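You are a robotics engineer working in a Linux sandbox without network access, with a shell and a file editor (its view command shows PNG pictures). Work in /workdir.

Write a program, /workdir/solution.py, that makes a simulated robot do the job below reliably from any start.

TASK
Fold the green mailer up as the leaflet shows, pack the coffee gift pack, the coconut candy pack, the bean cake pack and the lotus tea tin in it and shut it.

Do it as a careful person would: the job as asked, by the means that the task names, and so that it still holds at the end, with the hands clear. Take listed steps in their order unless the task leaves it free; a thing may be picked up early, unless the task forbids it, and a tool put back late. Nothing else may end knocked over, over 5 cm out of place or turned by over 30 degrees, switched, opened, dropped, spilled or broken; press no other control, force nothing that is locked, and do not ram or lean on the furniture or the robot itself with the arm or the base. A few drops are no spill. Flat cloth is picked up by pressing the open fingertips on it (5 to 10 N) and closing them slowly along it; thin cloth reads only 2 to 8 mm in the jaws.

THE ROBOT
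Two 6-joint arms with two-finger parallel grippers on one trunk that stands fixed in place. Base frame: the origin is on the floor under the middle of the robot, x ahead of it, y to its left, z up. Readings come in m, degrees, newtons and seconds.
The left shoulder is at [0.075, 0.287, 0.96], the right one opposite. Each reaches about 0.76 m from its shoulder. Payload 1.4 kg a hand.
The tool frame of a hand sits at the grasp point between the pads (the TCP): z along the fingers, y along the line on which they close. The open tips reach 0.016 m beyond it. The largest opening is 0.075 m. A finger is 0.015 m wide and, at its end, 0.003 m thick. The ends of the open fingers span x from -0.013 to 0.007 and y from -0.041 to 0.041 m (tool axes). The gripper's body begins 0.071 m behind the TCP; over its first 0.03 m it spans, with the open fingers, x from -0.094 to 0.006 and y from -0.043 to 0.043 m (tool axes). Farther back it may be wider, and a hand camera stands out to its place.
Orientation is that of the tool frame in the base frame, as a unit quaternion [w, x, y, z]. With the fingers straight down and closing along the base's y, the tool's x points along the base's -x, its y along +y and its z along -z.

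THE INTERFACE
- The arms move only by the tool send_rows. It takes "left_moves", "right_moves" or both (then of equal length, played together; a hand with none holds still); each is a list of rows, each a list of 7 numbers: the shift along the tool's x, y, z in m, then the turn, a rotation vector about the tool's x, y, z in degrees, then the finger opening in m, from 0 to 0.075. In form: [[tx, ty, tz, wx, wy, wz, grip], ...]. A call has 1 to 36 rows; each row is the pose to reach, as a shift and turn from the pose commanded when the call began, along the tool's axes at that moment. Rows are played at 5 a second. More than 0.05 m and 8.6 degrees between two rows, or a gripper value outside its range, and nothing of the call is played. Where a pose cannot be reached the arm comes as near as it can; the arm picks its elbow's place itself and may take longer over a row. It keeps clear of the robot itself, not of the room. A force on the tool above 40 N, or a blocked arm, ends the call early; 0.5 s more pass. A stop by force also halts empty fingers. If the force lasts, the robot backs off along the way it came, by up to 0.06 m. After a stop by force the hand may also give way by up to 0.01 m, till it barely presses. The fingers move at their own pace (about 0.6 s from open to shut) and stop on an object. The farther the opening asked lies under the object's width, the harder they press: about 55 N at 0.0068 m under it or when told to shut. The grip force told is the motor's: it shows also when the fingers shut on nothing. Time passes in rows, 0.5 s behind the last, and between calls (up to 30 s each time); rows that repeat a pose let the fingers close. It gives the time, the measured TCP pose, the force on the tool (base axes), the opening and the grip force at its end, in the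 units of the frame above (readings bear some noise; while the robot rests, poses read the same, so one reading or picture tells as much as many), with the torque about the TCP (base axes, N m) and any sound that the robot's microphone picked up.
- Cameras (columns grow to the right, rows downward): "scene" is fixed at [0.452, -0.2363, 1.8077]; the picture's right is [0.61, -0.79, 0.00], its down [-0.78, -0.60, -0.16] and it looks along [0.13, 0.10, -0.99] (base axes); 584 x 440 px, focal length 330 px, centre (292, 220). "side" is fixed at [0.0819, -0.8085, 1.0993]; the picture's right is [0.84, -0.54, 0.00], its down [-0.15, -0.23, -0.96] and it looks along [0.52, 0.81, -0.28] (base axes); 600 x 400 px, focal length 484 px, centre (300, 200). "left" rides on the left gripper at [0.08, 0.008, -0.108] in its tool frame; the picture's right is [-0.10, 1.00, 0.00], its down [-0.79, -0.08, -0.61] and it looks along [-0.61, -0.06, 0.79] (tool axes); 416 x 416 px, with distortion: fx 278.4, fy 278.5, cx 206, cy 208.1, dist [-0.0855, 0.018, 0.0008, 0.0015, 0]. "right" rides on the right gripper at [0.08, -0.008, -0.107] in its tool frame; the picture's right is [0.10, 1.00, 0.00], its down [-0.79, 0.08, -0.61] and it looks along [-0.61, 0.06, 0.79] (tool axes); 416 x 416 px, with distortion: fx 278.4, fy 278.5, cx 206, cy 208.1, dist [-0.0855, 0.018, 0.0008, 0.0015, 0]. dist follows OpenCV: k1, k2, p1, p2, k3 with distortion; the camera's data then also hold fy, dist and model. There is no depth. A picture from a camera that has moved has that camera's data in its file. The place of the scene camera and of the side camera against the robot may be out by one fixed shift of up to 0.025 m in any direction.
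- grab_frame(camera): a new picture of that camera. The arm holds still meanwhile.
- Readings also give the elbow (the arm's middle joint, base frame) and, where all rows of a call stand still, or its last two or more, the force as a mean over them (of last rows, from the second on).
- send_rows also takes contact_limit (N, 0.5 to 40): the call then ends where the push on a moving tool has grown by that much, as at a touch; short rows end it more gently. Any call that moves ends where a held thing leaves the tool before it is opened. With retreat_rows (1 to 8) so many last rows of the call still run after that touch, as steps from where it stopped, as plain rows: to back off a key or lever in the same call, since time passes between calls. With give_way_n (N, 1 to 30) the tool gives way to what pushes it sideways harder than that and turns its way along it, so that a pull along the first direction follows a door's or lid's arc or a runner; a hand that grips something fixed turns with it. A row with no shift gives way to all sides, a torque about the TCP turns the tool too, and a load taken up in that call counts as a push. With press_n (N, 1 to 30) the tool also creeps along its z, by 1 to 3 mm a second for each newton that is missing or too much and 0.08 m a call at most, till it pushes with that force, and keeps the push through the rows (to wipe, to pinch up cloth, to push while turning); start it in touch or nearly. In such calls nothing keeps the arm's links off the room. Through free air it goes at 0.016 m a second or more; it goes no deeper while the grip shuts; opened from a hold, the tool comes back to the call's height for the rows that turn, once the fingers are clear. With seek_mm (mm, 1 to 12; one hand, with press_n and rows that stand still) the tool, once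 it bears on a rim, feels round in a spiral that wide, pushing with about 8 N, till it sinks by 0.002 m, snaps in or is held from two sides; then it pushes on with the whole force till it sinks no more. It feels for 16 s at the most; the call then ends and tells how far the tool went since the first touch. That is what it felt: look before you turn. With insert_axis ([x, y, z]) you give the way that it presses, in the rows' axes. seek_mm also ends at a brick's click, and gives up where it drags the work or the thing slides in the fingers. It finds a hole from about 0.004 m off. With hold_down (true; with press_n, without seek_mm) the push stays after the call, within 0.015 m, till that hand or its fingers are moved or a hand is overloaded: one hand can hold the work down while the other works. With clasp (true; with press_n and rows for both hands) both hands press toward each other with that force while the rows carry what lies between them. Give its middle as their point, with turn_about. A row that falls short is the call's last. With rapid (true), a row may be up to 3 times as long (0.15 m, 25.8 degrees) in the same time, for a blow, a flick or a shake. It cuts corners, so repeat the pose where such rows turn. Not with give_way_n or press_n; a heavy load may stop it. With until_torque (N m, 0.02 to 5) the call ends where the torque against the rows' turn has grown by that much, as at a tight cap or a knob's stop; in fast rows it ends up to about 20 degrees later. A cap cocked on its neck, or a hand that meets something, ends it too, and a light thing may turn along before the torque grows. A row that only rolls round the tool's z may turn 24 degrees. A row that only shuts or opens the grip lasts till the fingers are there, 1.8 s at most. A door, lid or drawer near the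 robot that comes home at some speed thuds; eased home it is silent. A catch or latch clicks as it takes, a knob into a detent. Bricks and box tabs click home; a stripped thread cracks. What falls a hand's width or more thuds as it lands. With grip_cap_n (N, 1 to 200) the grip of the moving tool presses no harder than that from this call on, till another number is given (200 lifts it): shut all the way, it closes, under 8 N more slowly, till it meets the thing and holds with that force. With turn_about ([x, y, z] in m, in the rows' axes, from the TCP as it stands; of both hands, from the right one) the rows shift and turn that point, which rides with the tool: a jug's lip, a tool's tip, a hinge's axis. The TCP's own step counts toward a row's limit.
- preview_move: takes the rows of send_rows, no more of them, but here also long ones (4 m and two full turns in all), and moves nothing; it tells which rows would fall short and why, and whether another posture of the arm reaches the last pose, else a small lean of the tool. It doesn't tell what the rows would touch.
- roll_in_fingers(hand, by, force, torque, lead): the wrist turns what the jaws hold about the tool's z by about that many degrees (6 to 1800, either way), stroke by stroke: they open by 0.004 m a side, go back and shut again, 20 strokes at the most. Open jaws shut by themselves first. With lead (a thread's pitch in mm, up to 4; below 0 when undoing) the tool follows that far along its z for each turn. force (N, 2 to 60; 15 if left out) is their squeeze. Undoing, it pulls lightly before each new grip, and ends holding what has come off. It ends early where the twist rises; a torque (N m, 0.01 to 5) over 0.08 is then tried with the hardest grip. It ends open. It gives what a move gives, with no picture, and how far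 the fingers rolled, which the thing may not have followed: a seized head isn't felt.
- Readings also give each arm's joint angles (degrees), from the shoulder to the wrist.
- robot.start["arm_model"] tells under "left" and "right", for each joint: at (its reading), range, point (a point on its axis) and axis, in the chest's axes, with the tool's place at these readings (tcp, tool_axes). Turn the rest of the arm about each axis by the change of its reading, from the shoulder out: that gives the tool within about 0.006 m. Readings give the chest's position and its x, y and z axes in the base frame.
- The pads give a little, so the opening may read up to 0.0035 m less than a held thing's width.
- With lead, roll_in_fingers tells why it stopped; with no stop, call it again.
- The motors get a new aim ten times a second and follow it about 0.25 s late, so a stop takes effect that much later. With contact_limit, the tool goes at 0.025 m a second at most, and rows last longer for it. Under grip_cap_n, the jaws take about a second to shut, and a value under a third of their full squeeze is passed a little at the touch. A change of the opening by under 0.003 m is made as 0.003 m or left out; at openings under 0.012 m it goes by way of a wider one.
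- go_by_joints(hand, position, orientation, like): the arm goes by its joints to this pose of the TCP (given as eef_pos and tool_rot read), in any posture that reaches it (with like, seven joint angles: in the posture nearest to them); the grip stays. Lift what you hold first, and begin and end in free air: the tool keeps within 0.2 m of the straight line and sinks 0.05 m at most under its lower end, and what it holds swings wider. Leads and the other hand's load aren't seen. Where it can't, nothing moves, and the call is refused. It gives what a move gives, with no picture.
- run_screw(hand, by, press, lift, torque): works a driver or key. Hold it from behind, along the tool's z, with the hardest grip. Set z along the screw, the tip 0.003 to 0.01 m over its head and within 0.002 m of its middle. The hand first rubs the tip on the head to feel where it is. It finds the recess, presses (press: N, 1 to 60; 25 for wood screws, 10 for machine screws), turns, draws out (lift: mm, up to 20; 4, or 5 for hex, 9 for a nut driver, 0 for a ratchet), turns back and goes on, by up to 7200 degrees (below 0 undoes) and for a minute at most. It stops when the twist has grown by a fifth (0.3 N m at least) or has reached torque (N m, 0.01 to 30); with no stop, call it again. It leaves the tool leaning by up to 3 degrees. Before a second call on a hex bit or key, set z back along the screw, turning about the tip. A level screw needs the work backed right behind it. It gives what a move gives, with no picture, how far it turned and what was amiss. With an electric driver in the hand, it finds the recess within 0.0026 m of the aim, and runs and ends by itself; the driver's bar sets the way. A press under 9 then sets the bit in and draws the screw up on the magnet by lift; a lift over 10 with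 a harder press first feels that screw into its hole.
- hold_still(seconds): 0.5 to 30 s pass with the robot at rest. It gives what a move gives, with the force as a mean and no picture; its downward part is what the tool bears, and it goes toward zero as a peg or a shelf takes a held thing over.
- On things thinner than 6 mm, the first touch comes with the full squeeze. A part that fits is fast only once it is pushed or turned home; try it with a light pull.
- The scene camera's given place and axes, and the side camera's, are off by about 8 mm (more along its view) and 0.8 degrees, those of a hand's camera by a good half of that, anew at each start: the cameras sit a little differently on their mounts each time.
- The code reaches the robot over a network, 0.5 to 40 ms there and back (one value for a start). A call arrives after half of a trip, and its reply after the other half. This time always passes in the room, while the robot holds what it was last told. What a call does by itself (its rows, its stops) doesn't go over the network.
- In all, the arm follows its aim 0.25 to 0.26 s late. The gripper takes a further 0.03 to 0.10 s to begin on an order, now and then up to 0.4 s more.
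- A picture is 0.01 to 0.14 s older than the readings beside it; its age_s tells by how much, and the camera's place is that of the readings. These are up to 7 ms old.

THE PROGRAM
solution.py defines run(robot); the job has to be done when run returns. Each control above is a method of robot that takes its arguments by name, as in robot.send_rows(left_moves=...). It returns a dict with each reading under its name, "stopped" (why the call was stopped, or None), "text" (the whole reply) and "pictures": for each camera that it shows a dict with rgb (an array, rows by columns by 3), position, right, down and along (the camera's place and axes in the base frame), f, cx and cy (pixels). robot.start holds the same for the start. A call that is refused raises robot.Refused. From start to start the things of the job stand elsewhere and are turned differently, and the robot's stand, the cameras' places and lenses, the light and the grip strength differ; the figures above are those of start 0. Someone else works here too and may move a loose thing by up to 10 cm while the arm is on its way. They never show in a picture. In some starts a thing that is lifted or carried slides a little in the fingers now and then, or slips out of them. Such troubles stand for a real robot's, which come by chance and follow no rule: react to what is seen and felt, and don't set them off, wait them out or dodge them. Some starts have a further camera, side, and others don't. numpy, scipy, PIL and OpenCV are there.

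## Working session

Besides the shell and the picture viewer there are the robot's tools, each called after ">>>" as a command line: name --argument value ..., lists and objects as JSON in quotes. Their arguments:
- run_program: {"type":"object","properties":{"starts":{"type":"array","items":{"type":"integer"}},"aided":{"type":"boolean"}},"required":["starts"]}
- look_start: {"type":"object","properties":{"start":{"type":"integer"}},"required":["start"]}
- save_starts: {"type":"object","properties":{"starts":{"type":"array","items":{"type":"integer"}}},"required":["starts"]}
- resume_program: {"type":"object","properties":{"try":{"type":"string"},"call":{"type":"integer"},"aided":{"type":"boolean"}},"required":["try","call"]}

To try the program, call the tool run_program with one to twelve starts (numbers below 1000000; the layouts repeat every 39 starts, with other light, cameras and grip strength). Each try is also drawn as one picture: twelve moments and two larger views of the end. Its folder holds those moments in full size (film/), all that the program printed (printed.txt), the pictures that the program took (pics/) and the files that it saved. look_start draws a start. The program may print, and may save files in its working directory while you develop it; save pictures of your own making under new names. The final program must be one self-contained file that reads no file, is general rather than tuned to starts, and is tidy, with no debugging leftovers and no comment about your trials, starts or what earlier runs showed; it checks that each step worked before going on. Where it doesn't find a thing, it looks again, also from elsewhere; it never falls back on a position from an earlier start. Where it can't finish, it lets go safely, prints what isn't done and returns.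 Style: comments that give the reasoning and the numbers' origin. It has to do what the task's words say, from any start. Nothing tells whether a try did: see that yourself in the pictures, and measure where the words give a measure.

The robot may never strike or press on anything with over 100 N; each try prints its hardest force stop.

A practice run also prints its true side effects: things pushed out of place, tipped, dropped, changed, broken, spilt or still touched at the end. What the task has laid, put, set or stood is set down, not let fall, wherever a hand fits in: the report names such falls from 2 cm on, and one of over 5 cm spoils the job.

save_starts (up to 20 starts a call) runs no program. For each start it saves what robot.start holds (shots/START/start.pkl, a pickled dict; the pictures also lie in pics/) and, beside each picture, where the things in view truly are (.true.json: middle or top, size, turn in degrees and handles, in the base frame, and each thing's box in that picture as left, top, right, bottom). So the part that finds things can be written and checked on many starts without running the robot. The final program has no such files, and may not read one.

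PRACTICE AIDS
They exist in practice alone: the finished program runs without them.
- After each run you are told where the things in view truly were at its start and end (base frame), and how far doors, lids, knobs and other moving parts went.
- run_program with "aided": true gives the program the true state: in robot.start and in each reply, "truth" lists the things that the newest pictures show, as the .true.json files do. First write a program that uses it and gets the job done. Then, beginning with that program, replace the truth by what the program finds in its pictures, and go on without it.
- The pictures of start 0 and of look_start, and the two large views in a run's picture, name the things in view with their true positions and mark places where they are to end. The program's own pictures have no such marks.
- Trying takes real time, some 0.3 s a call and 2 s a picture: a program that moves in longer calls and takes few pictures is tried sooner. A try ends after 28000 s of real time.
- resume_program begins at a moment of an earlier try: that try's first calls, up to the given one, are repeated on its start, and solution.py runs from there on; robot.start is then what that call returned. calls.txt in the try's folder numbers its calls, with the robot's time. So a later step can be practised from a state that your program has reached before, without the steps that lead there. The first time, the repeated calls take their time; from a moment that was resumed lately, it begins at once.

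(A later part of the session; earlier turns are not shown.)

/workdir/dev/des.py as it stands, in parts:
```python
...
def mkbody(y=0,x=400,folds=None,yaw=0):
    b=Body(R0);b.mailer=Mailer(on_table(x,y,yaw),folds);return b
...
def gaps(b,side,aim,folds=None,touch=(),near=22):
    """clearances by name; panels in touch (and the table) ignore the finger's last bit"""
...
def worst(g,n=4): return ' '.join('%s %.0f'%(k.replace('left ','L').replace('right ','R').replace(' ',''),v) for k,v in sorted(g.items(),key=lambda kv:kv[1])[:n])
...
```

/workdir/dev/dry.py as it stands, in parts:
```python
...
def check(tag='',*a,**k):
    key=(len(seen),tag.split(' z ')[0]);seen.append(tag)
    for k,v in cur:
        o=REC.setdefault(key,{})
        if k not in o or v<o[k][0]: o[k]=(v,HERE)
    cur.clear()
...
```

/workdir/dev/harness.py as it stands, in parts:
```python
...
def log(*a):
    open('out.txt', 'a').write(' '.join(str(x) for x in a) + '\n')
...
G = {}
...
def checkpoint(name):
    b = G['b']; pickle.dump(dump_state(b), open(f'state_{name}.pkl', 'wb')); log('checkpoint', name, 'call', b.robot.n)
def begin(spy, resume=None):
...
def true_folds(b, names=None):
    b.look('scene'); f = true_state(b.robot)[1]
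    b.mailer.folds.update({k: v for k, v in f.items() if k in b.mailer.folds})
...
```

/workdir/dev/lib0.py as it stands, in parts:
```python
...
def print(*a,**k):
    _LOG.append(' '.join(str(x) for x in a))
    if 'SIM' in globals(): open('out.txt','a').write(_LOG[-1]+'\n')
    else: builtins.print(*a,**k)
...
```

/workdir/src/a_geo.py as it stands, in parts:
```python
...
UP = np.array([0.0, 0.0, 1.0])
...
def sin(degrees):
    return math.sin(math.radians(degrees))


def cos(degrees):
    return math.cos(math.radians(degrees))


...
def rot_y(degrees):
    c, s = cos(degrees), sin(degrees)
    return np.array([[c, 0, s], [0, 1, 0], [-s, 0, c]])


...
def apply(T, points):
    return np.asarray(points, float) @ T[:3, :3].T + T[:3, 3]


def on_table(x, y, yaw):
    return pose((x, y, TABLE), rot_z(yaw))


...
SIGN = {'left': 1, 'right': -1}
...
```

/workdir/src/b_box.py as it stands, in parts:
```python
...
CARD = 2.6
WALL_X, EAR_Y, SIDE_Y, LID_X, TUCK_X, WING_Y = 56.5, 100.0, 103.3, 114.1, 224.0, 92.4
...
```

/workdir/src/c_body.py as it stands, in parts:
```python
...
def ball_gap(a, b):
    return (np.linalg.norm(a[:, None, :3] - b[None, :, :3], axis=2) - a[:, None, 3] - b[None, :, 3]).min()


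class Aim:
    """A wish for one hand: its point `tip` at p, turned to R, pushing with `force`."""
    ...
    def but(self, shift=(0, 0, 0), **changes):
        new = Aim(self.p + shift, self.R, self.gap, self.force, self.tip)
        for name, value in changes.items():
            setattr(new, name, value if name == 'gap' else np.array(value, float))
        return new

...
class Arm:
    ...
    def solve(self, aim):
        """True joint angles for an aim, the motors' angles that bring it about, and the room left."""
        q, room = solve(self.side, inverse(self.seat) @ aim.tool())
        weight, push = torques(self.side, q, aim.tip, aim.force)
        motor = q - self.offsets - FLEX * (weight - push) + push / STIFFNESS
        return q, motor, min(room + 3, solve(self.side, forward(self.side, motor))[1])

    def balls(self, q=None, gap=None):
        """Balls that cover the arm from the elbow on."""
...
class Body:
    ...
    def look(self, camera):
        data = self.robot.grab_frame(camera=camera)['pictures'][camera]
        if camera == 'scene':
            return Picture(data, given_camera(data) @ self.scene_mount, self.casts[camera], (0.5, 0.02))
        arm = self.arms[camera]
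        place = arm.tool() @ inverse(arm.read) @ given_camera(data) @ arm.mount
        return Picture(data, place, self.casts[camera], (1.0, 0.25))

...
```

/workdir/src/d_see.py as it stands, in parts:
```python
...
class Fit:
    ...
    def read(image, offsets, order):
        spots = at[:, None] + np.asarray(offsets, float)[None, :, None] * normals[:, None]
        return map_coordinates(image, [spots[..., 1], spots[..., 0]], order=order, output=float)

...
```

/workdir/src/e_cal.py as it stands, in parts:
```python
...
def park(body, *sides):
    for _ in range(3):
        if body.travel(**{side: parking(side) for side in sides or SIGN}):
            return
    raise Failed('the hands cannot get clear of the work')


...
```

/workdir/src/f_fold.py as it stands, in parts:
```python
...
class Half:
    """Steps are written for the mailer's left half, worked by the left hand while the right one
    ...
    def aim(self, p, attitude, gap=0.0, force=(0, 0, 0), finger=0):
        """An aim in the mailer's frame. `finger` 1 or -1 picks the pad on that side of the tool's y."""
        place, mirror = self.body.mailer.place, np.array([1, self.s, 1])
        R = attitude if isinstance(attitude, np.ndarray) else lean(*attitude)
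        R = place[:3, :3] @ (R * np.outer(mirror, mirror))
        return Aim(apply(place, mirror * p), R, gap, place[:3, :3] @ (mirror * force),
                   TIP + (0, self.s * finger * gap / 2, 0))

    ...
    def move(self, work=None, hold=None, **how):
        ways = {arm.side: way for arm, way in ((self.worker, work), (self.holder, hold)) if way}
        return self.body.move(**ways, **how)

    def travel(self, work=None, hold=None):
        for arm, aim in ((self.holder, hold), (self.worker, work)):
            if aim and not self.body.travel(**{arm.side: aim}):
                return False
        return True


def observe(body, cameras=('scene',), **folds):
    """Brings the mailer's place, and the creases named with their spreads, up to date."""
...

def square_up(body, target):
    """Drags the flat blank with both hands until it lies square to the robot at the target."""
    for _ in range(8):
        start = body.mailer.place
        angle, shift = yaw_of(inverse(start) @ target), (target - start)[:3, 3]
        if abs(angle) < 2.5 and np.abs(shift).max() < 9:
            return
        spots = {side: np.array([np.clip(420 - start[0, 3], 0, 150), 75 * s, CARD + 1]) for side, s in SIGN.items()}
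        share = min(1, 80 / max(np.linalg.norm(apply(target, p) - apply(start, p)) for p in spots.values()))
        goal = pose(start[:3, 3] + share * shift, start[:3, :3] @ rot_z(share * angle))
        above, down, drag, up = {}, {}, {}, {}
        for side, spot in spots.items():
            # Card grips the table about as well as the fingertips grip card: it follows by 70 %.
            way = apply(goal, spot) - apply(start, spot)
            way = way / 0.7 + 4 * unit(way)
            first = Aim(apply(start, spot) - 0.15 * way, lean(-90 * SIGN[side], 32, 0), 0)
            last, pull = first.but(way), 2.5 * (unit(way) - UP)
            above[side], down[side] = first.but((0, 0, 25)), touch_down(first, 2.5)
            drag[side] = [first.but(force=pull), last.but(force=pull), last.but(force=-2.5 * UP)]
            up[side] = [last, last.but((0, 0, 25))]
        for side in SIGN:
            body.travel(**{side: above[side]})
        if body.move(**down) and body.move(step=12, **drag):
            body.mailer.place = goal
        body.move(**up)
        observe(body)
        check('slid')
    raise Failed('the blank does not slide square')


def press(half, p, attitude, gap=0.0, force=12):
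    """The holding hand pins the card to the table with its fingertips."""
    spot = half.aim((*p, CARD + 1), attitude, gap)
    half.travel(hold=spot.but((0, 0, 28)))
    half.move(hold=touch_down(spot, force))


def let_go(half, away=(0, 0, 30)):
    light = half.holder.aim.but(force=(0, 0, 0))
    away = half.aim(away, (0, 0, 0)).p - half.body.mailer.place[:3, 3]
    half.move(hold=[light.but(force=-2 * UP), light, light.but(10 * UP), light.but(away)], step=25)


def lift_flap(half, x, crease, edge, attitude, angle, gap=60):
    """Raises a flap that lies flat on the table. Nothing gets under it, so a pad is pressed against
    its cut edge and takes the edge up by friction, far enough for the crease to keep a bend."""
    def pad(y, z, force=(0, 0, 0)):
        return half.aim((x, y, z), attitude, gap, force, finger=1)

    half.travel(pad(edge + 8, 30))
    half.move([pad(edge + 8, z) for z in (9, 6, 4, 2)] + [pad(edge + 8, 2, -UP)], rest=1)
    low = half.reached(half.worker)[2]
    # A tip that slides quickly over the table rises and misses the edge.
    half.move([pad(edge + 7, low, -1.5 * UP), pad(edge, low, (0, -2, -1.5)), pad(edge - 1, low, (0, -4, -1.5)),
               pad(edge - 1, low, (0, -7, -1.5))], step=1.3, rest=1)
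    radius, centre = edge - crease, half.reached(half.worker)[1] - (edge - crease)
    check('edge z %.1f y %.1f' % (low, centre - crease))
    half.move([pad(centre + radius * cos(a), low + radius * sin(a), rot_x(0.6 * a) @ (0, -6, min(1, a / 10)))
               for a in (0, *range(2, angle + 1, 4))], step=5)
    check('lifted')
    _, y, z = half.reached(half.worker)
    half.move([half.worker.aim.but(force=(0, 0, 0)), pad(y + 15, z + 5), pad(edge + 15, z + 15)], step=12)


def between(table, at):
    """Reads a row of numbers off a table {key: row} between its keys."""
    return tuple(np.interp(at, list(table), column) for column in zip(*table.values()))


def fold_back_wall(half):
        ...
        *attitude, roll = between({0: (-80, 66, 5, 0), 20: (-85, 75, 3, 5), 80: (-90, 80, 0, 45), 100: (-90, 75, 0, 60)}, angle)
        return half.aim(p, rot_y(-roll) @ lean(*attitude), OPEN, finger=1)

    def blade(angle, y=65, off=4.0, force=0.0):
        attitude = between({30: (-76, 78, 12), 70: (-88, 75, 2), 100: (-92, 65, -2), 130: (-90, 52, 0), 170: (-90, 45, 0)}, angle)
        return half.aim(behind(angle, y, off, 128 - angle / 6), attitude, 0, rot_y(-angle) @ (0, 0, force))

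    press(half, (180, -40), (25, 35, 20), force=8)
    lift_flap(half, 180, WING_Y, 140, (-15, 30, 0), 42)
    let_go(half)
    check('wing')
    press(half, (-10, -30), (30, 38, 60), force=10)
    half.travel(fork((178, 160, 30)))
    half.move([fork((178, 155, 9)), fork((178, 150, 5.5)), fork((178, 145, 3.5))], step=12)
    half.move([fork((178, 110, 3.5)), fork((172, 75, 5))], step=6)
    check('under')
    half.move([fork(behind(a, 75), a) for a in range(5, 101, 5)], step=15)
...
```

```bash
cd /workdir && cat dev/harness.py dev/dry.py dev/des.py dev/build.py dev/x3.py dev/o.sh dev/mont.py dev/ld.py; ls start0 start0/pics
```

```text
# ======== dev harness ========
import pickle, time, builtins, os, traceback, copy
np.set_printoptions(precision=1, suppress=True, linewidth=170)
def log(*a):
    open('out.txt', 'a').write(' '.join(str(x) for x in a) + '\n')
SHORT = {'front wall': 'front', 'back wall': 'back', 'lid': 'lid'}
for _s in SIGN:
    for _a, _b in (('front ear', 'front ear'), ('back ear', 'back ear'), ('outer wall', 'outer'), ('wall top', 'top'), ('inner wall', 'inner'), ('lid wing', 'wing')):
        SHORT[f'{_s} {_a}'] = f'{_s} {_b}'
class Spy:
    """records every call"""
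    def __init__(s, robot):
        s.r = robot; s.start = robot.start; s.Refused = robot.Refused; s.n = 0; s.truth = robot.start.get('truth'); s.rec = []; s.t0 = time.time(); s.clock = robot.start['clock']; s.npic = 0
    def __getattr__(s, name):
        f = getattr(s.r, name)
        def call(**kw):
            r = f(**kw); s.n += 1
            if r.get('truth'): s.truth = r['truth']
            s.clock = r.get('clock', s.clock)
            if name == 'grab_frame': s.npic += 1
            for k, v in r.items():
                if 'out of reach' in k or 'sound' in k or 'hear' in k or (k == 'stopped' and v): log('   !!', s.n, k[:30], str(v)[:200])
            return r
        return call
def true_state(spy):
    out = {}; box = None
    for t in spy.truth or []:
        n = t['name']
        if n == 'green mailer': box = t
        elif 'now' in t: out[SHORT.get(n[13:], n[13:])] = t['now']
    return box, out
def true_place(spy):
    box, _ = true_state(spy)
    return on_table(box['centre'][0] * 1e3, box['centre'][1] * 1e3, box['yaw'] + 90)
def state(spy):
    box, f = true_state(spy)
    s = ' '.join('%s=%.0f' % (''.join(w[0] for w in k.split()) if ' ' in k else k, v) for k, v in f.items() if abs(v) > 0.7)
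    if box: s += ' box(%.0f %.0f %.0f y%.0f t%.0f)' % (box['centre'][0] * 1e3, box['centre'][1] * 1e3, box['centre'][2] * 1e3 - 721, (box['yaw'] + 270) % 360 - 180, box['tilt'])
    return s
def variant(tag):
    for i in range(99):
        try: os.makedirs(f'/tmp/lock_{tag}_{i}'); return i
        except FileExistsError: pass
def run(robot):
    spy = Spy(robot)
    try: experiment(spy)
    except SystemExit: pass
    except Exception: log(traceback.format_exc()[-900:])
    log('end: calls', spy.n, 'pics', spy.npic, 'clock', spy.clock, 'real %.0f' % (time.time() - spy.t0))
G = {}
def check(tag='', cam=None):
    b = G['b']; spy = b.robot
    for c in (cam or G.get('cams') or '').split(): spy.grab_frame(camera=c)
    I = inverse(b.mailer.place)
    log('%3d %4.0fs' % (spy.n, spy.clock), tag, '|', *['%s%s' % (h[0], np.round(apply(I, a.here(a.aim.tip).p)).astype(int)) for h, a in b.arms.items() if np.linalg.norm(a.aim.p[:2] - b.mailer.place[:2, 3]) < 330], '|', state(spy),
        '| est(%.0f %.0f y%.1f)' % (*(G['gauge'] @ b.mailer.place)[:2, 3], yaw_of(G['gauge'] @ b.mailer.place)))
def dump_state(b):
    return dict(arms={h: {k: (v.__dict__ if k == 'aim' else v) for k, v in a.__dict__.items()} for h, a in b.arms.items()}, place=b.mailer.place, folds=b.mailer.folds,
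                rest={k: v for k, v in b.__dict__.items() if k not in ('robot', 'arms', 'mailer', 'reply')}, gauge=G.get('gauge'), n=b.robot.n, extra=G.get('extra'))
def load_state(b, S, cal_only=False):
    for h, a in b.arms.items():
        for k, v in S['arms'][h].items():
            if k == 'aim': v = Aim(**v)
            if not cal_only or k in ('seat', 'offsets', 'mount'): setattr(a, k, v)
        if cal_only: a.aim = a.here()
    b.mailer = Mailer(S['place'], S['folds']); b.__dict__.update(S['rest']); G['gauge'] = S['gauge']; G['extra'] = S.get('extra')
    if not cal_only: b.robot.n = S['n']
def checkpoint(name):
    b = G['b']; pickle.dump(dump_state(b), open(f'state_{name}.pkl', 'wb')); log('checkpoint', name, 'call', b.robot.n)
def begin(spy, resume=None):
    b = G['b'] = Body(spy)
    if resume:
        load_state(b, pickle.load(open(resume, 'rb'))); return b
    key = '/workdir/dev/cal/%.4f_%.4f_%.4f.pkl' % (*spy.start['left_eef_pos'][:2], spy.start['pictures']['scene']['rgb'].mean())
    G['goods'] = [t for t in spy.truth if 'mailer' not in t['name']]
    if os.path.exists(key):
        load_state(b, pickle.load(open(key, 'rb')), True); park(b)
    else:
        B = true_place(spy); calibrate(b); G['gauge'] = pose((B - b.mailer.place)[:3, 3]); pickle.dump(dump_state(b), open(key, 'wb'))
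        log('gauge', G['gauge'][:2, 3], '%.1f' % (yaw_of(B) - yaw_of(b.mailer.place)))
    return b
def true_folds(b, names=None):
    b.look('scene'); f = true_state(b.robot)[1]
    b.mailer.folds.update({k: v for k, v in f.items() if k in b.mailer.folds})
def true_mid(spy):
    L=pickle.load(open('/workdir/dev/layouts.pkl','rb'));c=[t for t in spy.start['truth'] if t['name']=='green mailer'][0]['centre']
    l=min(L.values(),key=lambda l:np.hypot(l['green mailer'][0]-c[0]*1e3,l['green mailer'][1]-c[1]*1e3))
    return (l['coffee gift pack'][1]-40+l['coconut candy pack'][1]+33)/2
# reach/deck/table/arm-arm check of step functions over box places: dry.py "code using b,H(side),W(worker half)" [folds]
exec(open('/workdir/dev/des.py').read())
REC={};cur=[]
def log(*a): pass
def check(tag='',*a,**k):
    key=(len(seen),tag.split(' z ')[0]);seen.append(tag)
    for k,v in cur:
        o=REC.setdefault(key,{})
        if k not in o or v<o[k][0]: o[k]=(v,HERE)
    cur.clear()
def observe(*a,**k): pass
def _follow(self,plans,rest,options):
    n=max(len(p[0]) for p in plans.values())
    for side,(motors,aims) in plans.items():
        arm=self.arms[side];free=len(aims)>1 and aims[0] is aims[-1]
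        arm.aim=aims[-1];q=arm.solve(aims[-1])[0];arm.q_read=arm.q_motor=q;arm.gap=arm.gap_command=aims[-1].gap;arm.exact=True;arm.read=forward(side,q)
        arm.joints=lambda q=q:q
    for side,(motors,aims) in plans.items():
        for aim in (aims[-1:] if aims[0] is aims[-1] else aims[::2]+aims[-1:]):
            g,B=gaps(self,side,aim,touch=('',));w='W' if side==SIDE else 'H'
            cur.extend([(w+'room',g['room']),(w+'deck',g['deck']),(w+'table',g['table']),('arm',ball_gap(B,self.other(side).balls()))])
    return True
Body.follow=_follow
_solve=Arm.solve
def _s(self,aim):
    q,m,r=_solve(self,aim)
    return q,m,r
Failed0=Failed
def _move(self,step=20.,swing=7.,rest=0,options=None,**ways):
    plans={}
    for side,way in ways.items():
        aims=[]
        for goal in way:
            st=aims[-1] if aims else self.arms[side].aim
            n=math.ceil(max(np.linalg.norm(goal.p-apply(st.tool(),goal.tip))/20,1e-6));aims+=[st.toward(goal,(i+1)/n) for i in range(n)]
        plans[side]=aims,aims+[aims[-1].but()]
    return self.follow(plans,0,{})
Body.move=_move
def _travel(self,rest=0,**goals):
    for side,aim in goals.items():
        try: self.route(side,self.arms[side].solve(aim)[0],aim.gap)
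        except Failed: cur.append(('ROUTE',-99))
    return self.follow({s:([a],[a]) for s,a in goals.items()},0,{})
Body.travel=_travel
if __name__=='__main__':
  X0=int(os.environ.get('X',400));folds=eval(sys.argv[2]) if len(sys.argv)>2 else {}
  for y in eval(sys.argv[3]) if len(sys.argv)>3 else (-135,-25,20):
    for x,yaw in((X0-8,3),(X0+8,-3)):
        HERE=(x,y);seen=[];b=mkbody(y,x,dict(folds),yaw);SIDE='left';H=Half(b,'left');park(b);cur.clear()
        exec(sys.argv[1]);check('end')
  for k,o in REC.items():
    bad=[(n,v) for n,v in o.items() if v[0]<{'room':8,'deck':12,'able':3,'arm':30}.get(n[-4:],0)]
    if bad: print(k,*['%s %.0f@%d,%d'%(n,v[0],*v[1]) for n,v in bad])
exec(open('/workdir/dev/ld.py').read())
import itertools
np.set_printoptions(precision=0,suppress=True,linewidth=170)
ST=pickle.load(open('/workdir/shots/6/start.pkl','rb'))
class R0: start=ST
def mkbody(y=0,x=400,folds=None,yaw=0):
    b=Body(R0);b.mailer=Mailer(on_table(x,y,yaw),folds);return b
def _finger():
    P=[]
    Z=[16,8,-12,-52,-57];X0=[-6,-13,-32,-75,-75];YI=[0,0,1,3.5,3.5];YO=[2.5,3.5,6,24,24]
    for z in np.arange(16,-57.1,-3):
        f=lambda v:np.interp(-z,-np.array(Z),v)
        for x in np.linspace(f(X0),6.5,2+int((6-f(X0))/6)):
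            P+=[(x,f(YI),z),(x,f(YO),z)]
    return np.array(P)
FING=_finger()
BODY=np.array([(x,y,z) for x in np.linspace(-94,6,11) for y in np.linspace(-43,43,9) for z in(-57,-72,-87,-101) if x in(-94,6) or abs(y)==43 or z in(-57,-101)])
def cloud(b,side,aim):
    """points (n,4) with radius, and the distance of each from the fingertip"""
    arm=b.arms[side];q,_,room=arm.solve(aim);T=aim.tool();f=FING+(0,aim.gap/2,0)
    L=np.vstack([f,f*(1,-1,1),BODY]);B=arm.balls(q,aim.gap)
    return np.vstack([np.c_[apply(T,L),np.zeros(len(L))],B[22:]]),np.r_[np.linalg.norm(L-aim.tip,axis=1),np.full(len(B)-22,150)],room,B
def polyd(P,poly):
    a=np.array(poly,float);e=np.roll(a,-1,0)-a;r=P[:,None]-a
    t=np.clip((r*e).sum(-1)/(e*e).sum(-1),0,1);d=np.linalg.norm(r-t[...,None]*e,axis=-1).min(1)
    c=e[:,0]*r[...,1]-e[:,1]*r[...,0];return np.where((c>=0).all(1)|(c<=0).all(1),0,d)
def gaps(b,side,aim,folds=None,touch=(),near=22):
    """clearances by name; panels in touch (and the table) ignore the finger's last bit"""
    P,far,room,B=cloud(b,side,aim);m=Mailer(b.mailer.place,{**b.mailer.folds,**(folds or {})});out={'room':room}
    for n,F in m.frames().items():
        k=far>(near if any(t in n for t in touch) else -1)
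        L=apply(inverse(F),P[k,:3]);d=np.hypot(polyd(L[:,:2],PANELS[n][3]),L[:,2]-1.3)-1.3-P[k,3];out[n]=d.min()
    k=far>near;out['table']=(P[k,2]-P[k,3]).min()-TABLE
    out['deck']=(np.hypot(np.maximum(P[:,0]-DECK_X,0),np.maximum(P[:,2]-DECK_Z,0))-P[:,3]).min()
    return out,B
def worst(g,n=4): return ' '.join('%s %.0f'%(k.replace('left ','L').replace('right ','R').replace(' ',''),v) for k,v in sorted(g.items(),key=lambda kv:kv[1])[:n])
def draw(items,name='v/m.png',sc=1.3):
    """items: list of (body, folds, {side:aim}); three views each"""
    rows=[]
    for b,folds,aims in items:
        m=Mailer(b.mailer.place,{**b.mailer.folds,**(folds or {})});I=inverse(b.mailer.place);row=[]
        for f in(lambda p:np.c_[280-p[:,1],300-p[:,0]],lambda p:np.c_[280-p[:,1],400-p[:,2]],lambda p:np.c_[260+p[:,0],400-p[:,2]]):
            im=np.full((int(460*sc*.8),int(560*sc*.8),3),255,np.uint8);g=lambda p:(f(apply(I,p))*sc*.8).round().astype(np.int32)
            for (s,a),col in zip(aims.items(),((0,0,220),(220,0,0))):
                P=cloud(b,s,a)[0]
                for u,r in zip(g(P[:,:3]),P[:,3]): cv2.circle(im,tuple(map(int,u)),int(r*sc*.8),col,1)
            for n,F in m.frames().items(): cv2.polylines(im,[g(apply(F,OUTLINES[n]))],True,(0,140,0),1)
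            row.append(im)
        rows.append(np.hstack(row))
    cv2.imwrite(name,np.vstack(rows))
def att(d,yaw):
    """attitude from forward and inward lean components (degrees) for the left hand"""
    v=np.array([math.tan(math.radians(d[0])),-math.tan(math.radians(d[1]))]);return (math.degrees(math.atan2(v[1],v[0])),math.degrees(math.atan(np.linalg.norm(v))),yaw)
import sys,glob
src=''.join(open(f).read() for f in sorted(glob.glob('/workdir/src/*.py')))
if len(sys.argv)>1:
    src=src.replace('\ndef run(robot):','\ndef run_final(robot):')
    src+=open('/workdir/dev/harness.py').read()+''.join(open(f'/workdir/dev/{a}.py').read() for a in sys.argv[1:])
compile(src,'solution.py','exec')
open('/workdir/solution.py','w').write(src)
def experiment(spy):
    b=begin(spy,'/workdir/runs/029_start17/state_square.pkl')
    H=half=Half(b,'left')
    b.look('scene');G['cams']='scene'
    fold_back_wall(H);checkpoint('back');G['cams']=''
    def behind(angle, y, off=0.0, radius=110):
        return np.array([WALL_X, y, CARD / 2]) + rot_y(-angle) @ (radius, 0, -off)
    def blade(angle, y=65, off=4.0, force=0.0):
        attitude = between({30: (-72, 75, 15), 70: (-85, 72, 3), 100: (-92, 65, -2), 130: (-90, 52, 0), 170: (-90, 45, 0)}, angle)
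        return half.aim(behind(angle, y, off,110), attitude, 0, rot_y(-angle) @ (0, 0, force))
    press(half,(5,-152),(90,40,-90),force=14)
    b.mailer.folds.update(back=42)
    half.travel(blade(30,170));half.move([blade(30)]);check('in','side')
    for a in range(45,171,15):
        half.move([blade(a-k,force=1) for k in(10,5,0)],step=15);check(str(a),'side' if a%30==0 else None)
        if abs(yaw_of(inverse(b.mailer.place)@true_place(spy)))>12: return
    half.move([blade(a) for a in range(160, 69, -10)] + [blade(70, 170)], step=25);check('end','scene')
#!/bin/bash
# show out.txt of the last (or given) run
n=${1:-$(ls /workdir/runs | sort | tail -1 | cut -d_ -f1)}
for d in /workdir/runs/${n}_*; do echo "== $(basename $d)"; tail -n ${2:-60} $d/out.txt | cut -c1-230; done
import sys,glob,os
from PIL import Image, ImageDraw
# usage: mont.py run cols scale names...
run=sys.argv[1]; cols=int(sys.argv[2]); sc=float(sys.argv[3]); pats=sys.argv[4:]
d=sorted(glob.glob(f'runs/{run}_*'))[-1] if run!='last' else sorted(glob.glob('runs/*'),key=lambda s:int(os.path.basename(s).split('_')[0]))[-1]
fs=[]
for p in pats: fs+=sorted(glob.glob(f'{d}/pics/{p}.png')) or sorted(glob.glob(f'{d}/{p}.png')) or sorted(glob.glob(f'{d}/{p}.jpg'))
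ims=[Image.open(f).convert('RGB') for f in fs]
ims=[im.resize((int(im.width*sc),int(im.height*sc)),Image.LANCZOS) for im in ims]
w=max(i.width for i in ims);h=max(i.height for i in ims)
W=Image.new('RGB',(w*min(cols,len(ims)),h*((len(ims)+cols-1)//cols)))
for k,(im,f) in enumerate(zip(ims,fs)):
    ImageDraw.Draw(im).text((3,3),os.path.basename(f),fill=(255,255,0));W.paste(im,((k%cols)*w,(k//cols)*h))
W.save('v/m.png');print(d,len(ims),W.size)
import glob,pickle,sys,os
exec(''.join(open(f).read() for f in sorted(glob.glob('/workdir/src/*.py'))))
np.set_printoptions(precision=2,suppress=True,linewidth=170)
start0:
pics

start0/pics:
000_left.json
000_left.png
000_right.json
000_right.png
000_scene.json
000_scene.png
000_side.json
000_side.png
```

View /workdir/start0/pics/000_scene.png

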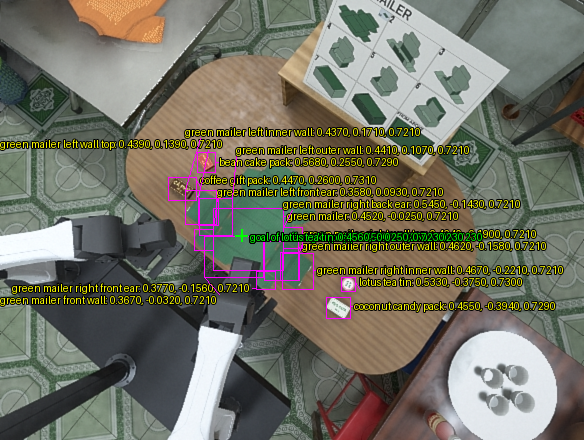

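View /workdir/start0/pics/000_side.png

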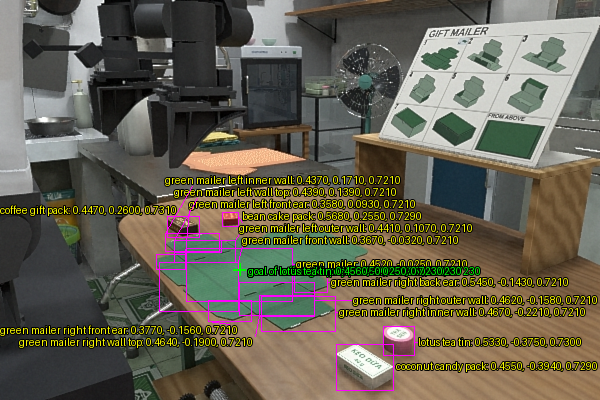

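```bash
cd /workdir && cat > dev/d2.py <<'E'
exec(open('/workdir/dev/des.py').read())
res=[]
for wy,wa in[(y,a) for y in(0,15,30) for a in((-75,30,-90),(-79,40,-90),(-70,22,-90))]:
  for hp,ha,hg in[(p,a,g) for p in((15,-10),(0,-5),(25,0)) for a in((60,42,60),(75,45,75),(90,45,0),(70,45,0),(45,40,45),(70,50,30)) for g in(0,)]:
    o={}
    for y in(-135,-25,20):
      for bk in(72,85):
        b=mkbody(y,460,{'back':bk});H=Half(b,'left')
        h=H.aim((*hp,3.6),ha,hg,(0,0,-10));g,B=gaps(b,'right',h,touch=('floor',));g.pop('floor')
        for k,v in g.items(): o['H'+k]=min(o.get('H'+k,999),v)
        for a in(0,30):
            w=H.aim((-56.5-57.6*cos(a),wy,2+57.6*sin(a)),wa,60,(8,0,0),finger=-1);g,B2=gaps(b,'left',w,touch=('front','floor'))
            for k in('room','deck'): o['W'+k]=min(o.get('W'+k,999),g[k])
            o['arm']=min(o.get('arm',999),ball_gap(B,B2))
    res.append((min(o['arm'],o['Hback']+15,o['Hlid']+15,o['Hroom']*3,o['Wroom']*3),wy,wa,hp,ha,worst({k:o[k] for k in('arm','Hback','Hlid','Hroom','Wroom','Wdeck','Htable','Hright back ear')},8)))
for wy in(0,15,30):
  for r in sorted([r for r in res if r[1]==wy],reverse=True)[:5]: print(*r[1:])
E
time python3 dev/d2.py
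```

```text
0 (-75, 30, -90) (0, -5) (70, 45, 0) Hlid -1 Hback 1 HRbackear 2 Htable 13 arm 17 Hroom 51 Wroom 60 Wdeck 127
0 (-79, 40, -90) (0, -5) (70, 45, 0) Hlid -1 Hback 1 HRbackear 2 Htable 13 arm 29 Hroom 51 Wroom 53 Wdeck 117
0 (-79, 40, -90) (0, -5) (70, 50, 30) Hlid -1 Hback 9 Htable 11 arm 23 HRbackear 27 Hroom 47 Wroom 53 Wdeck 117
0 (-75, 30, -90) (15, -10) (70, 50, 30) Hlid -1 Hback 1 Htable 11 HRbackear 15 arm 22 Hroom 47 Wroom 60 Wdeck 127
0 (-79, 40, -90) (15, -10) (70, 50, 30) Hlid -1 Hback 1 Htable 11 HRbackear 15 arm 35 Hroom 47 Wroom 53 Wdeck 117
15 (-70, 22, -90) (0, -5) (70, 45, 0) Hlid -1 Hback 1 HRbackear 2 Htable 13 arm 18 Wroom 46 Hroom 51 Wdeck 133
15 (-75, 30, -90) (0, -5) (70, 45, 0) Hlid -1 Hback 1 HRbackear 2 Htable 13 arm 28 Hroom 51 Wroom 57 Wdeck 128
15 (-79, 40, -90) (0, -5) (70, 45, 0) Hlid -1 Hback 1 HRbackear 2 Htable 13 arm 41 Wroom 51 Hroom 51 Wdeck 118
15 (-75, 30, -90) (0, -5) (70, 50, 30) Hlid -1 Hback 9 Htable 11 arm 21 HRbackear 27 Hroom 47 Wroom 57 Wdeck 128
15 (-79, 40, -90) (0, -5) (70, 50, 30) Hlid -1 Hback 9 Htable 11 HRbackear 27 arm 36 Hroom 47 Wroom 51 Wdeck 118
30 (-70, 22, -90) (0, -5) (70, 45, 0) Hlid -1 Hback 1 HRbackear 2 Htable 13 arm 28 Hroom 51 Wroom 55 Wdeck 135
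30 (-75, 30, -90) (0, -5) (70, 45, 0) Hlid -1 Hback 1 HRbackear 2 Htable 13 arm 40 Hroom 51 Wroom 55 Wdeck 129
30 (-79, 40, -90) (0, -5) (70, 45, 0) Hlid -1 Hback 1 HRbackear 2 Htable 13 Wroom 49 Hroom 51 arm 54 Wdeck 119
30 (-70, 22, -90) (0, -5) (70, 50, 30) Hlid -1 Hback 9 Htable 11 arm 22 HRbackear 27 Hroom 47 Wroom 55 Wdeck 135
30 (-75, 30, -90) (0, -5) (70, 50, 30) Hlid -1 Hback 9 Htable 11 HRbackear 27 arm 34 Hroom 47 Wroom 55 Wdeck 129
real	0m37.636s
user	0m37.510s
sys	0m0.100s
```

```bash
cd /workdir && cat > dev/d2.py <<'E'
exec(open('/workdir/dev/des.py').read())
from multiprocessing import Pool
def ev(c):
    wy,wa,hp,ha,hg=c
    o={}
    for y in(-135,20):
        b=mkbody(y,460,{'back':84});H=Half(b,'left')
        h=H.aim((*hp,3.6),ha,hg,(0,0,-10));g,B=gaps(b,'right',h,touch=('floor',));g.pop('floor')
        for k,v in g.items(): o['H'+k]=min(o.get('H'+k,999),v)
        for a in(0,30):
            w=H.aim((-56.5-57.6*cos(a),wy,2+57.6*sin(a)),wa,50,(8,0,0),finger=-1);B2=b.arms['left'].balls(b.arms['left'].solve(w)[0],50)
            o['arm']=min(o.get('arm',999),ball_gap(B,B2))
    return (min(o['arm'],o['Hback']+20,o['Hlid']+20,o['Hroom']*3,o['Hright back ear']+20),wy-hp[1],wy,wa,hp,ha,worst({k:o[k] for k in('arm','Hback','Hlid','Hroom','Htable','Hright back ear')},8))
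C=[(-15+d,(-80,40,-90),(x,-15),a,0) for d in(20,35,50,65) for x in(0,10,20) for a in((80,40,80),(70,42,70),(90,40,90),(65,42,80),(60,42,90),(70,42,100),(50,45,50),(60,48,40),(55,50,20),(50,50,0))]
with Pool(8) as p: res=p.map(ev,C)
for d in(20,35,50,65):
  for r in sorted([r for r in res if r[1]==d],reverse=True)[:3]: print(*r[1:])
E
nproc; time OMP_NUM_THREADS=1 python3 dev/d2.py
```

```text
2
20 5 (-80, 40, -90) (10, -15) (50, 50, 0) Hlid 6 Htable 11 Hback 13 HRbackear 13 arm 30 Hroom 49
20 5 (-80, 40, -90) (0, -15) (50, 50, 0) Htable 11 Hlid 15 Hback 18 HRbackear 18 arm 26 Hroom 46
20 5 (-80, 40, -90) (0, -15) (55, 50, 20) Hlid 4 Htable 11 arm 25 Hback 25 HRbackear 30 Hroom 48
35 20 (-80, 40, -90) (0, -15) (50, 50, 0) Htable 11 Hlid 15 Hback 18 HRbackear 18 arm 40 Hroom 46
35 20 (-80, 40, -90) (0, -15) (60, 48, 40) Hlid 6 Htable 12 arm 32 Hback 32 HRbackear 43 Hroom 50
35 20 (-80, 40, -90) (10, -15) (50, 50, 0) Hlid 6 Htable 11 Hback 13 HRbackear 13 arm 43 Hroom 49
50 35 (-80, 40, -90) (0, -15) (50, 50, 0) Htable 11 Hlid 15 Hback 18 HRbackear 18 Hroom 46 arm 54
50 35 (-80, 40, -90) (0, -15) (60, 48, 40) Hlid 6 Htable 12 Hback 32 HRbackear 43 arm 43 Hroom 50
50 35 (-80, 40, -90) (10, -15) (50, 50, 0) Hlid 6 Htable 11 Hback 13 HRbackear 13 Hroom 49 arm 57
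65 50 (-80, 40, -90) (0, -15) (50, 50, 0) Htable 11 Hlid 15 Hback 18 HRbackear 18 Hroom 46 arm 68
65 50 (-80, 40, -90) (0, -15) (70, 42, 70) Htable 15 Hlid 20 arm 33 Hback 35 HRbackear 43 Hroom 55
65 50 (-80, 40, -90) (10, -15) (50, 45, 50) Htable 14 Hlid 15 arm 32 Hback 40 Hroom 47 HRbackear 52
real	0m2.543s
user	0m4.224s
sys	0m0.157s
```

```bash
cd /workdir && cat > dev/d2.py <<'E'
exec(open('/workdir/dev/des.py').read())
for hp,ha in(((0,-15),(50,50,0)),((0,-15),(55,48,15)),((0,-15),(60,48,30)),((5,-15),(55,45,40))):
  o={}
  for y in(-135,20):
    b=mkbody(y,460,{'back':82});H=Half(b,'left');h=H.aim((*hp,3.6),ha,0,(0,0,-10))
    for a in range(0,121,15):
        g,B=gaps(b,'right',h,{'front':a},touch=('floor',));o[a]=min(o.get(a,99),g['front'],g['right front ear']);o['lid']=min(o.get('lid',99),g['lid'],g['tuck'])
  print(hp,ha,{k:round(v) for k,v in o.items()})
E
python3 dev/d2.py
```

```text
(0, -15) (50, 50, 0) {0: 30, 'lid': 17, 15: 24, 30: 20, 45: 16, 60: 17, 75: 13, 90: 0, 105: -1, 120: -1}
(0, -15) (55, 48, 15) {0: 26, 'lid': 5, 15: 14, 30: 8, 45: 13, 60: 9, 75: 17, 90: 9, 105: -1, 120: -1}
(0, -15) (60, 48, 30) {0: 17, 'lid': 3, 15: 4, 30: -5, 45: -1, 60: 3, 75: 7, 90: 4, 105: -1, 120: -1}
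(5, -15) (55, 45, 40) {0: 18, 'lid': 9, 15: 5, 30: -7, 45: -10, 60: 1, 75: 4, 90: 0, 105: -1, 120: -1}
```

```bash
cd /workdir && python3 - <<'E'
s=open('src/f_fold.py').read()
a=s.index('def lift_flap');b=s.index('def between')
s=s[:a]+'''def lift_flap(half, edge, outward, radius, attitude, angle, push=6, finger=1, gap=60):
    """Raises a flap that lies flat on the table. Nothing gets under it, so a pad is pressed against
    its cut edge and takes the edge up by friction, far enough for the crease to keep a bend."""
    edge, outward = np.array([*edge, 0.0]), np.array([*outward, 0.0])

    def pad(out, z, inward=0.0, up=0.0):
        return half.aim(edge + out * outward + z * UP, attitude, gap, up * UP - inward * outward, finger)

    def reached():
        at = half.reached(half.worker)
        return (at - edge) @ outward, at[2]

    half.travel(pad(8, 30))
    half.move([pad(8, z) for z in (9, 6, 4, 2)] + [pad(8, 2, 0, -1)], rest=1)
    low = reached()[1]
    # A tip that slides quickly over the table rises and misses the edge.
    half.move([pad(7, low, 0, -1.5), pad(0, low, 2, -1.5), pad(-1, low, 4, -1.5), pad(-1, low, push + 1, -1.5)],
              step=1.3, rest=1)
    centre = reached()[0] - radius
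    check('edge z %.1f out %.1f' % (low, centre + radius))
    half.move([pad(centre + radius * cos(a), low + radius * sin(a), push * cos(0.6 * a) + min(1, a / 10) * sin(0.6 * a),
                   min(1, a / 10) * cos(0.6 * a) - push * sin(0.6 * a)) for a in (0, *range(2, angle + 1, 4))], step=5)
    check('lifted')
    out, z = reached()
    half.move([half.worker.aim.but(force=(0, 0, 0)), pad(out + 15, z + 5), pad(15, z + 15)], step=12)


'''+s[b:]
s=s.replace("lift_flap(half, 180, WING_Y, 140, (-15, 30, 0), 42)","lift_flap(half, (180, 140), (0, 1), 140 - WING_Y, (-15, 30, 0), 42)")
s=s.replace('''def square_up(body, target):
    """Drags the flat blank with both hands until it lies square to the robot at the target."""''','''def square_up(body, target, spot=None):
    """Drags the blank with both hands, pressing on two spots, until it lies square at the target."""''')
s=s.replace('''        spots = {side: np.array([np.clip(420 - start[0, 3], 0, 150), 75 * s, CARD + 1]) for side, s in SIGN.items()}
''','''        x, y = spot or (np.clip(420 - start[0, 3], 0, 150), 75)
        spots = {side: np.array([x, y * s, CARD + 1]) for side, s in SIGN.items()}
''').replace('''        for side, spot in spots.items():''','''        for side, p in spots.items():''').replace("way = apply(goal, spot) - apply(start, spot)","way = apply(goal, p) - apply(start, p)").replace("first = Aim(apply(start, spot) -","first = Aim(apply(start, p) -")
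open('src/f_fold.py','w').write(s)
E
cat > dev/x4.py <<'E'
def experiment(spy):
    b=begin(spy,'/workdir/runs/033_start17/state_back.pkl')
    H=half=Half(b,'left')
    b.look('scene');G['cams']='scene'
    def behind(angle, y, off=0.0, radius=110):
        return np.array([WALL_X, y, CARD / 2]) + rot_y(-angle) @ (radius, 0, -off)
    def blade(angle, y=65, off=4.0, force=0.0, radius=None):
        attitude = between({30: (-76, 78, 12), 70: (-88, 75, 2), 100: (-92, 65, -2), 130: (-90, 45, 0), 170: (-90, 35, 0)}, angle)
        return half.aim(behind(angle, y, off, radius or 128 - angle / 6), attitude, 0, rot_y(-angle) @ (0, 0, force))
    b.mailer.folds.update({'back': 42, 'left wing': 12})
    press(half, (0, -150), (90, 35, 0), force=12)
    half.travel(blade(27, 165))
    half.move([blade(27)] + [blade(a, force=1) for a in range(35, 131, 5)], step=15, rest=1)
    check('over')
    half.move([blade(130,y=40,force=1,radius=46)],step=12);check('down')
    for a,f in((135,2),(140,4),(145,7),(150,10),(155,13),(160,16),(165,20)):
        half.move([blade(a,y=40,force=f,radius=46)],step=3,rest=1);check('press %d %d'%(a,f))
    check('','side')
    half.move([blade(150,y=40,radius=46)]+[blade(a,y=60,radius=70,off=8) for a in range(130,64,-10)]+[blade(65,185,8,radius=80)],step=20)
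    let_go(half);check('back');true_folds(b);log(b.mailer.folds)
    park(b);observe(b,back=5,lid=3);check('seen','scene side');log(b.mailer.folds)
    y=b.mailer.place[1,3]
    square_up(b,on_table(460,y,0),(10,190));park(b);observe(b,back=3,lid=3);check('slid','scene side');checkpoint('slid')
E
python3 dev/build.py x4; grep -n "back\b\|checkpoint" runs/033_start17/out.txt | head
```

```text
4: 51   73s under | l[176  82   4] r[ -6 -29   8] | lw=22 back=3 box(370 -136 0 y1 t0) | est(365 -135 y2.0)
5: 53   78s raised | l[ 51  82 107] r[ -6 -29   8] | lw=14 back=97 lid=6 box(370 -136 0 y1 t0) | est(365 -135 y2.0)
6: 56   83s out | l[145 165  62] r[ -9 -30  34] | lw=13 back=42 box(371 -136 0 y1 t0) | est(365 -135 y2.0)
7:checkpoint back call 56
8: 61   95s in | l[155  67  52] r[  21 -159    9] | ro=3 lw=16 lid=1 rfe=2 back=42 box(371 -136 8 y1 t4) | est(365 -135 y2.0)
9: 62   97s 45 | l[134  64  77] r[  21 -159    9] | rt=3 ro=3 lw=16 lid=1 back=51 rfe=2 box(371 -137 15 y1 t6) | est(365 -135 y2.0)
10: 64   98s 60 | l[113  65  94] r[  21 -159    9] | rt=4 ro=3 lw=18 rbe=-2 lid=1 back=59 rfe=2 box(371 -137 20 y1 t8) | est(365 -135 y2.0)
11: 65   99s 75 | l[ 89  67 104] r[  21 -159    9] | rt=5 ro=3 lw=13 rbe=-3 lid=1 back=75 rfe=2 box(370 -137 21 y1 t9) | est(365 -135 y2.0)
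12: 67  100s 90 | l[ 65  67 107] r[  21 -158    9] | rt=5 ri=1 ro=3 lw=13 rbe=-4 lid=1 back=87 rfe=2 box(365 -138 23 y3 t9) | est(365 -135 y2.0)
14: 70  102s 120 | l[10 65 99] r[  20 -158    9] | ri=1 lw=13 rbe=-1 lid=4 rfe=1 back=114 box(361 -136 0 y4 t0) | est(365 -135 y2.0)
```

>>> resume_program --try "033_start17" --call 56 --aided true

```text
start 17: the program ran to its end; ended at 168 s after 86 calls; force stops 0; side effects: none; picture: runs/034_start17/film.png
truly, at the start (base frame, m): green mailer middle [0.363, -0.196, 0.721], turned -57.0 degrees; coffee gift pack middle [0.345, 0.175, 0.731], turned -81.0 degrees; green mailer inside top [0.366, -0.194, 0.723], turned -57.0 degrees; coconut candy pack middle [0.327, -0.423, 0.729], turned -106.0 degrees; bean cake pack middle [0.475, 0.179, 0.729], turned -120.0 degrees; lotus tea tin middle [0.443, -0.467, 0.73], turned 9.0 degrees; green mailer left inner wall middle [0.255, -0.032, 0.721], turned to 0.0 degrees (shut 90.0, open 0.0); green mailer left wall top middle [0.272, -0.058, 0.721], turned to 0.0 degrees (shut 90.0, open 0.0); green mailer left outer wall middle [0.29, -0.086, 0.721], turned to -0.0 degrees (shut 90.0, open 0.0); green mailer left back ear middle [0.365, -0.046, 0.721], turned to 0.0 degrees (shut 90.0, open 0.0); green mailer right front ear middle [0.361, -0.347, 0.721], turned to -0.0 degrees (shut 90.0, open 0.0); green mailer front wall middle [0.292, -0.243, 0.721], turned to 0.0 degrees (shut 90.0, open 0.0); green mailer left front ear middle [0.224, -0.138, 0.721], turned to -0.0 degrees (shut 90.0, open 0.0); green mailer right outer wall middle [0.436, -0.307, 0.721], turned to -0.0 degrees (shut 90.0, open 0.0); green mailer left lid wing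 middle [0.443, -0.008, 0.721], turned to 0.0 degrees (shut 90.0, open 0.0); green mailer right wall top middle [0.453, -0.334, 0.721], turned to 0.0 degrees (shut 90.0, open 0.0)
truly, at the end (base frame, m): green mailer middle [0.323, -0.15, 0.721], turned -69.0 degrees; coffee gift pack middle [0.345, 0.175, 0.731], turned -81.0 degrees; green mailer inside top [0.327, -0.148, 0.723], turned -69.0 degrees; coconut candy pack middle [0.327, -0.423, 0.729], turned -106.0 degrees; bean cake pack middle [0.475, 0.179, 0.729], turned -120.0 degrees; lotus tea tin middle [0.443, -0.467, 0.73], turned 9.0 degrees; green mailer right inner wall middle [0.394, -0.333, 0.721], turned to 0.1 degrees (shut 90.0, open 0.0); green mailer left back ear middle [0.347, -0.007, 0.744], turned to 0.1 degrees (shut 90.0, open 0.0); green mailer right wall top middle [0.382, -0.304, 0.722], turned to -0.1 degrees (shut 90.0, open 0.0); green mailer left lid wing middle [0.395, -0.001, 0.816], turned to 12.9 degrees (shut 90.0, open 0.0); green mailer right outer wall middle [0.371, -0.273, 0.722], turned to 0.0 degrees (shut 90.0, open 0.0); green mailer right back ear middle [0.437, -0.24, 0.743], turned to -1.3 degrees (shut 90.0, open 0.0); green mailer left wall top middle [0.264, 0.004, 0.722], turned to -0.0 degrees (shut 90.0, open 0.0); green mailer left inner wall middle [0.253, 0.034, 0.722], turned to -0.0 degrees (shut 90.0, open 0.0); green mailer left outer wall middle [0.276, -0.026, 0.722], turned to 0.1 degrees (shut 90.0, open 0.0); green mailer right lid wing middle [0.48, -0.211, 0.813], turned to 0.1 degrees (shut 90.0, open 0.0)
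truly, parts that move: green mailer left inner wall turns from 90 (shut) to 0 (open) degrees: 0 at the start, 0 to 0 on the way, -0 at the end; green mailer left wall top turns from 90 (shut) to 0 (open) degrees: 0 at the start, 0 to 0 on the way, -0 at the end; green mailer left outer wall turns from 90 (shut) to 0 (open) degrees: -0 at the start, -0 to 0.1 on the way, 0.1 at the end; green mailer left back ear turns from 90 (shut) to 0 (open) degrees: 0 at the start, 0 to 0.1 on the way, 0.1 at the end; green mailer right front ear turns from 90 (shut) to 0 (open) degrees: -0 at the start, -0 to 1.4 on the way, 1.3 at the end; green mailer front wall turns from 90 (shut) to 0 (open) degrees: 0 at the start, 0 to 0.1 on the way, 0.1 at the end; green mailer left front ear turns from 90 (shut) to 0 (open) degrees: -0 at the start, -0 to -0 on the way, 0 at the end; green mailer right outer wall turns from 90 (shut) to 0 (open) degrees: -0 at the start, -0.1 to 1 on the way, 0 at the end
```

```bash
cd /workdir && dev/o.sh
```

```text
== 034_start17
 62   97s over | l[-3 64 88] r[  -1 -148    4] | lw=13 rbe=-1 lid=4 rfe=1 back=117 box(352 -137 0 y7 t0) | est(365 -135 y2.0)
 64   99s down | l[34 35 53] r[  -1 -148    4] | back=101 rbe=-1 lid=1 rfe=1 lw=12 box(352 -137 0 y7 t0) | est(365 -135 y2.0)
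 66  100s press 135 2 | l[32 46 31] r[  -1 -149    4] | back=94 rbe=-1 rfe=1 lid=1 lw=14 box(344 -138 0 y10 t0) | est(365 -135 y2.0)
 68  101s press 140 4 | l[19 53 20] r[  -2 -149    4] | back=85 rbe=-1 rfe=1 lw=14 box(332 -141 0 y15 t0) | est(365 -135 y2.0)
 70  102s press 145 7 | l[-2 62  2] r[  -3 -149    4] | back=81 rbe=-1 rfe=1 lw=13 box(320 -145 0 y19 t0) | est(365 -135 y2.0)
 72  104s press 150 10 | l[-4 60  3] r[  -3 -149    4] | back=81 rbe=-1 rfe=1 lw=13 box(320 -145 1 y19 t0) | est(365 -135 y2.0)
 74  105s press 155 13 | l[-4 59  3] r[  -3 -149    4] | back=81 rbe=-1 rfe=1 lw=13 box(320 -145 1 y19 t0) | est(365 -135 y2.0)
 76  106s press 160 16 | l[-5 58  4] r[  -3 -149    4] | back=82 rbe=-1 rfe=1 lw=14 box(320 -145 1 y19 t1) | est(365 -135 y2.0)
 78  107s press 165 20 | l[-8 58  3] r[  -3 -149    4] | ro=1 back=82 rbe=-1 rfe=1 lw=16 box(320 -145 2 y19 t1) | est(365 -135 y2.0)
 79  107s  | l[-8 58  3] r[  -3 -149    4] | ro=1 back=82 rbe=-1 rfe=1 lw=16 box(320 -145 2 y19 t1) | est(365 -135 y2.0)
 82  114s back | l[ 96 185  69] r[   1 -150   34] | rt=1 rbe=-1 lw=13 rfe=1 lid=1 back=55 box(319 -145 0 y19 t0) | est(365 -135 y2.0)
{'front': 0.0, 'back': 54.8, 'lid': 1.0, 'tuck': 0.0, 'left front ear': 0.0, 'left back ear': 0.1, 'left wing': 12.9, 'left outer': 0.0, 'left top': 0.0, 'left inner': 0.0, 'right front ear': 1.4, 'right back ear': -1.3, 'right wi
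 87  118s seen | | rfe=1 rt=1 rbe=-1 back=55 lid=1 box(319 -145 0 y19 t0) | est(319 -146 y20.2)
{'front': 0.0, 'back': np.float64(54.789349534366494), 'lid': np.float64(2.1000250721834686), 'tuck': 0.0, 'left front ear': 0.0, 'left back ear': 0.1, 'left wing': 12.9, 'left outer': 0.0, 'left top': 0.0, 'left inner': 0.0, 'rig
   !! 88 left hand out of reach, approa row 15 (row 15: the arm would meet the robot's body; short by 0.006 m and 1.0 degrees)
   !! 90 left hand out of reach, approa row 1 (row 1: the arm would meet the robot's body; short by 0.019 m and 2.0 degrees)
 93  128s slid | l[100 162  27] r[  42 -212   27] | lw=13 rbe=-1 box(320 -146 0 y20 t0) | est(320 -146 y20.4)
   !! 94 left hand out of reach, approa row 4 (row 4: the arm would meet the robot's body; short by 0.028 m and 0.0 degrees)
   !! 97 left hand out of reach, approa row 1 (row 1: the arm would meet the robot's body; short by 0.018 m and 1.0 degrees)
100  133s slid | l[106 162  30] r[  43 -215   27] | lw=13 rbe=-1 box(320 -146 0 y20 t0) | est(320 -146 y20.5)
   !! 101 left hand out of reach, approa row 4 (row 4: the arm would meet the robot's body; short by 0.027 m and 0.0 degrees)
   !! 104 left hand out of reach, approa row 1 (row 1: the arm would meet the robot's body; short by 0.019 m and 1.0 degrees)
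107  139s slid | l[106 162  31] r[  42 -214   26] | lw=13 rbe=-1 box(320 -146 1 y20 t0) | est(321 -147 y20.5)
   !! 108 left hand out of reach, approa row 4 (row 4: the arm would meet the robot's body; short by 0.026 m and 0.0 degrees)
   !! 111 left hand out of reach, approa row 1 (row 1: the arm would meet the robot's body; short by 0.019 m and 1.0 degrees)
114  145s slid | l[107 161  32] r[  42 -214   27] | lw=13 rbe=-1 box(320 -146 0 y20 t0) | est(321 -147 y20.6)
   !! 115 left hand out of reach, approa row 4 (row 4: the arm would meet the robot's body; short by 0.024 m and 0.0 degrees)
   !! 118 left hand out of reach, approa row 1 (row 1: the arm would meet the robot's body; short by 0.02 m and 1.0 degrees)
121  151s slid | l[106 164  30] r[  38 -214   24] | lw=13 rbe=-1 box(321 -147 0 y20 t0) | est(322 -147 y20.7)
   !! 122 left hand out of reach, approa row 4 (row 4: the arm would meet the robot's body; short by 0.024 m and 0.0 degrees)
   !! 125 left hand out of reach, approa row 1 (row 1: the arm would meet the robot's body; short by 0.019 m and 1.0 degrees)
128  157s slid | l[107 163  29] r[  40 -213   27] | lw=13 rbe=-1 box(322 -148 1 y20 t0) | est(322 -148 y21.0)
   !! 129 left hand out of reach, approa row 4 (row 4: the arm would meet the robot's body; short by 0.026 m and 0.0 degrees)
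   !! 132 left hand out of reach, approa row 1 (row 1: the arm would meet the robot's body; short by 0.019 m and 1.0 degrees)
135  162s slid | l[106 163  31] r[  38 -213   25] | lw=13 rbe=-1 box(322 -148 0 y21 t0) | est(323 -149 y21.2)
   !! 136 left hand out of reach, approa row 4 (row 4: the arm would meet the robot's body; short by 0.024 m and 0.0 degrees)
   !! 139 left hand out of reach, approa row 1 (row 1: the arm would meet the robot's body; short by 0.019 m and 1.0 degrees)
142  168s slid | l[105 163  30] r[  38 -214   25] | lw=13 rbe=-1 box(323 -150 0 y21 t0) | est(325 -150 y21.6)
Traceback (most recent call last):
  File "solution.py", line 1025, in run
    try: experiment(spy)
         ~~~~~~~~~~^^^^^
  File "solution.py", line 1090, in experiment
    square_up(b,on_table(460,y,0),(10,190));park(b);observe(b,back=3,lid=3);check('slid','scene side');checkpoint('slid')
    ~~~~~~~~~^^^^^^^^^^^^^^^^^^^^^^^^^^^^^^
  File "solution.py", line 896, in square_up
    raise Failed('the blank does not slide square')
<run_path>.Failed: the blank does not slide square

end: calls 142 pics 32 clock 168.2 real 99
```

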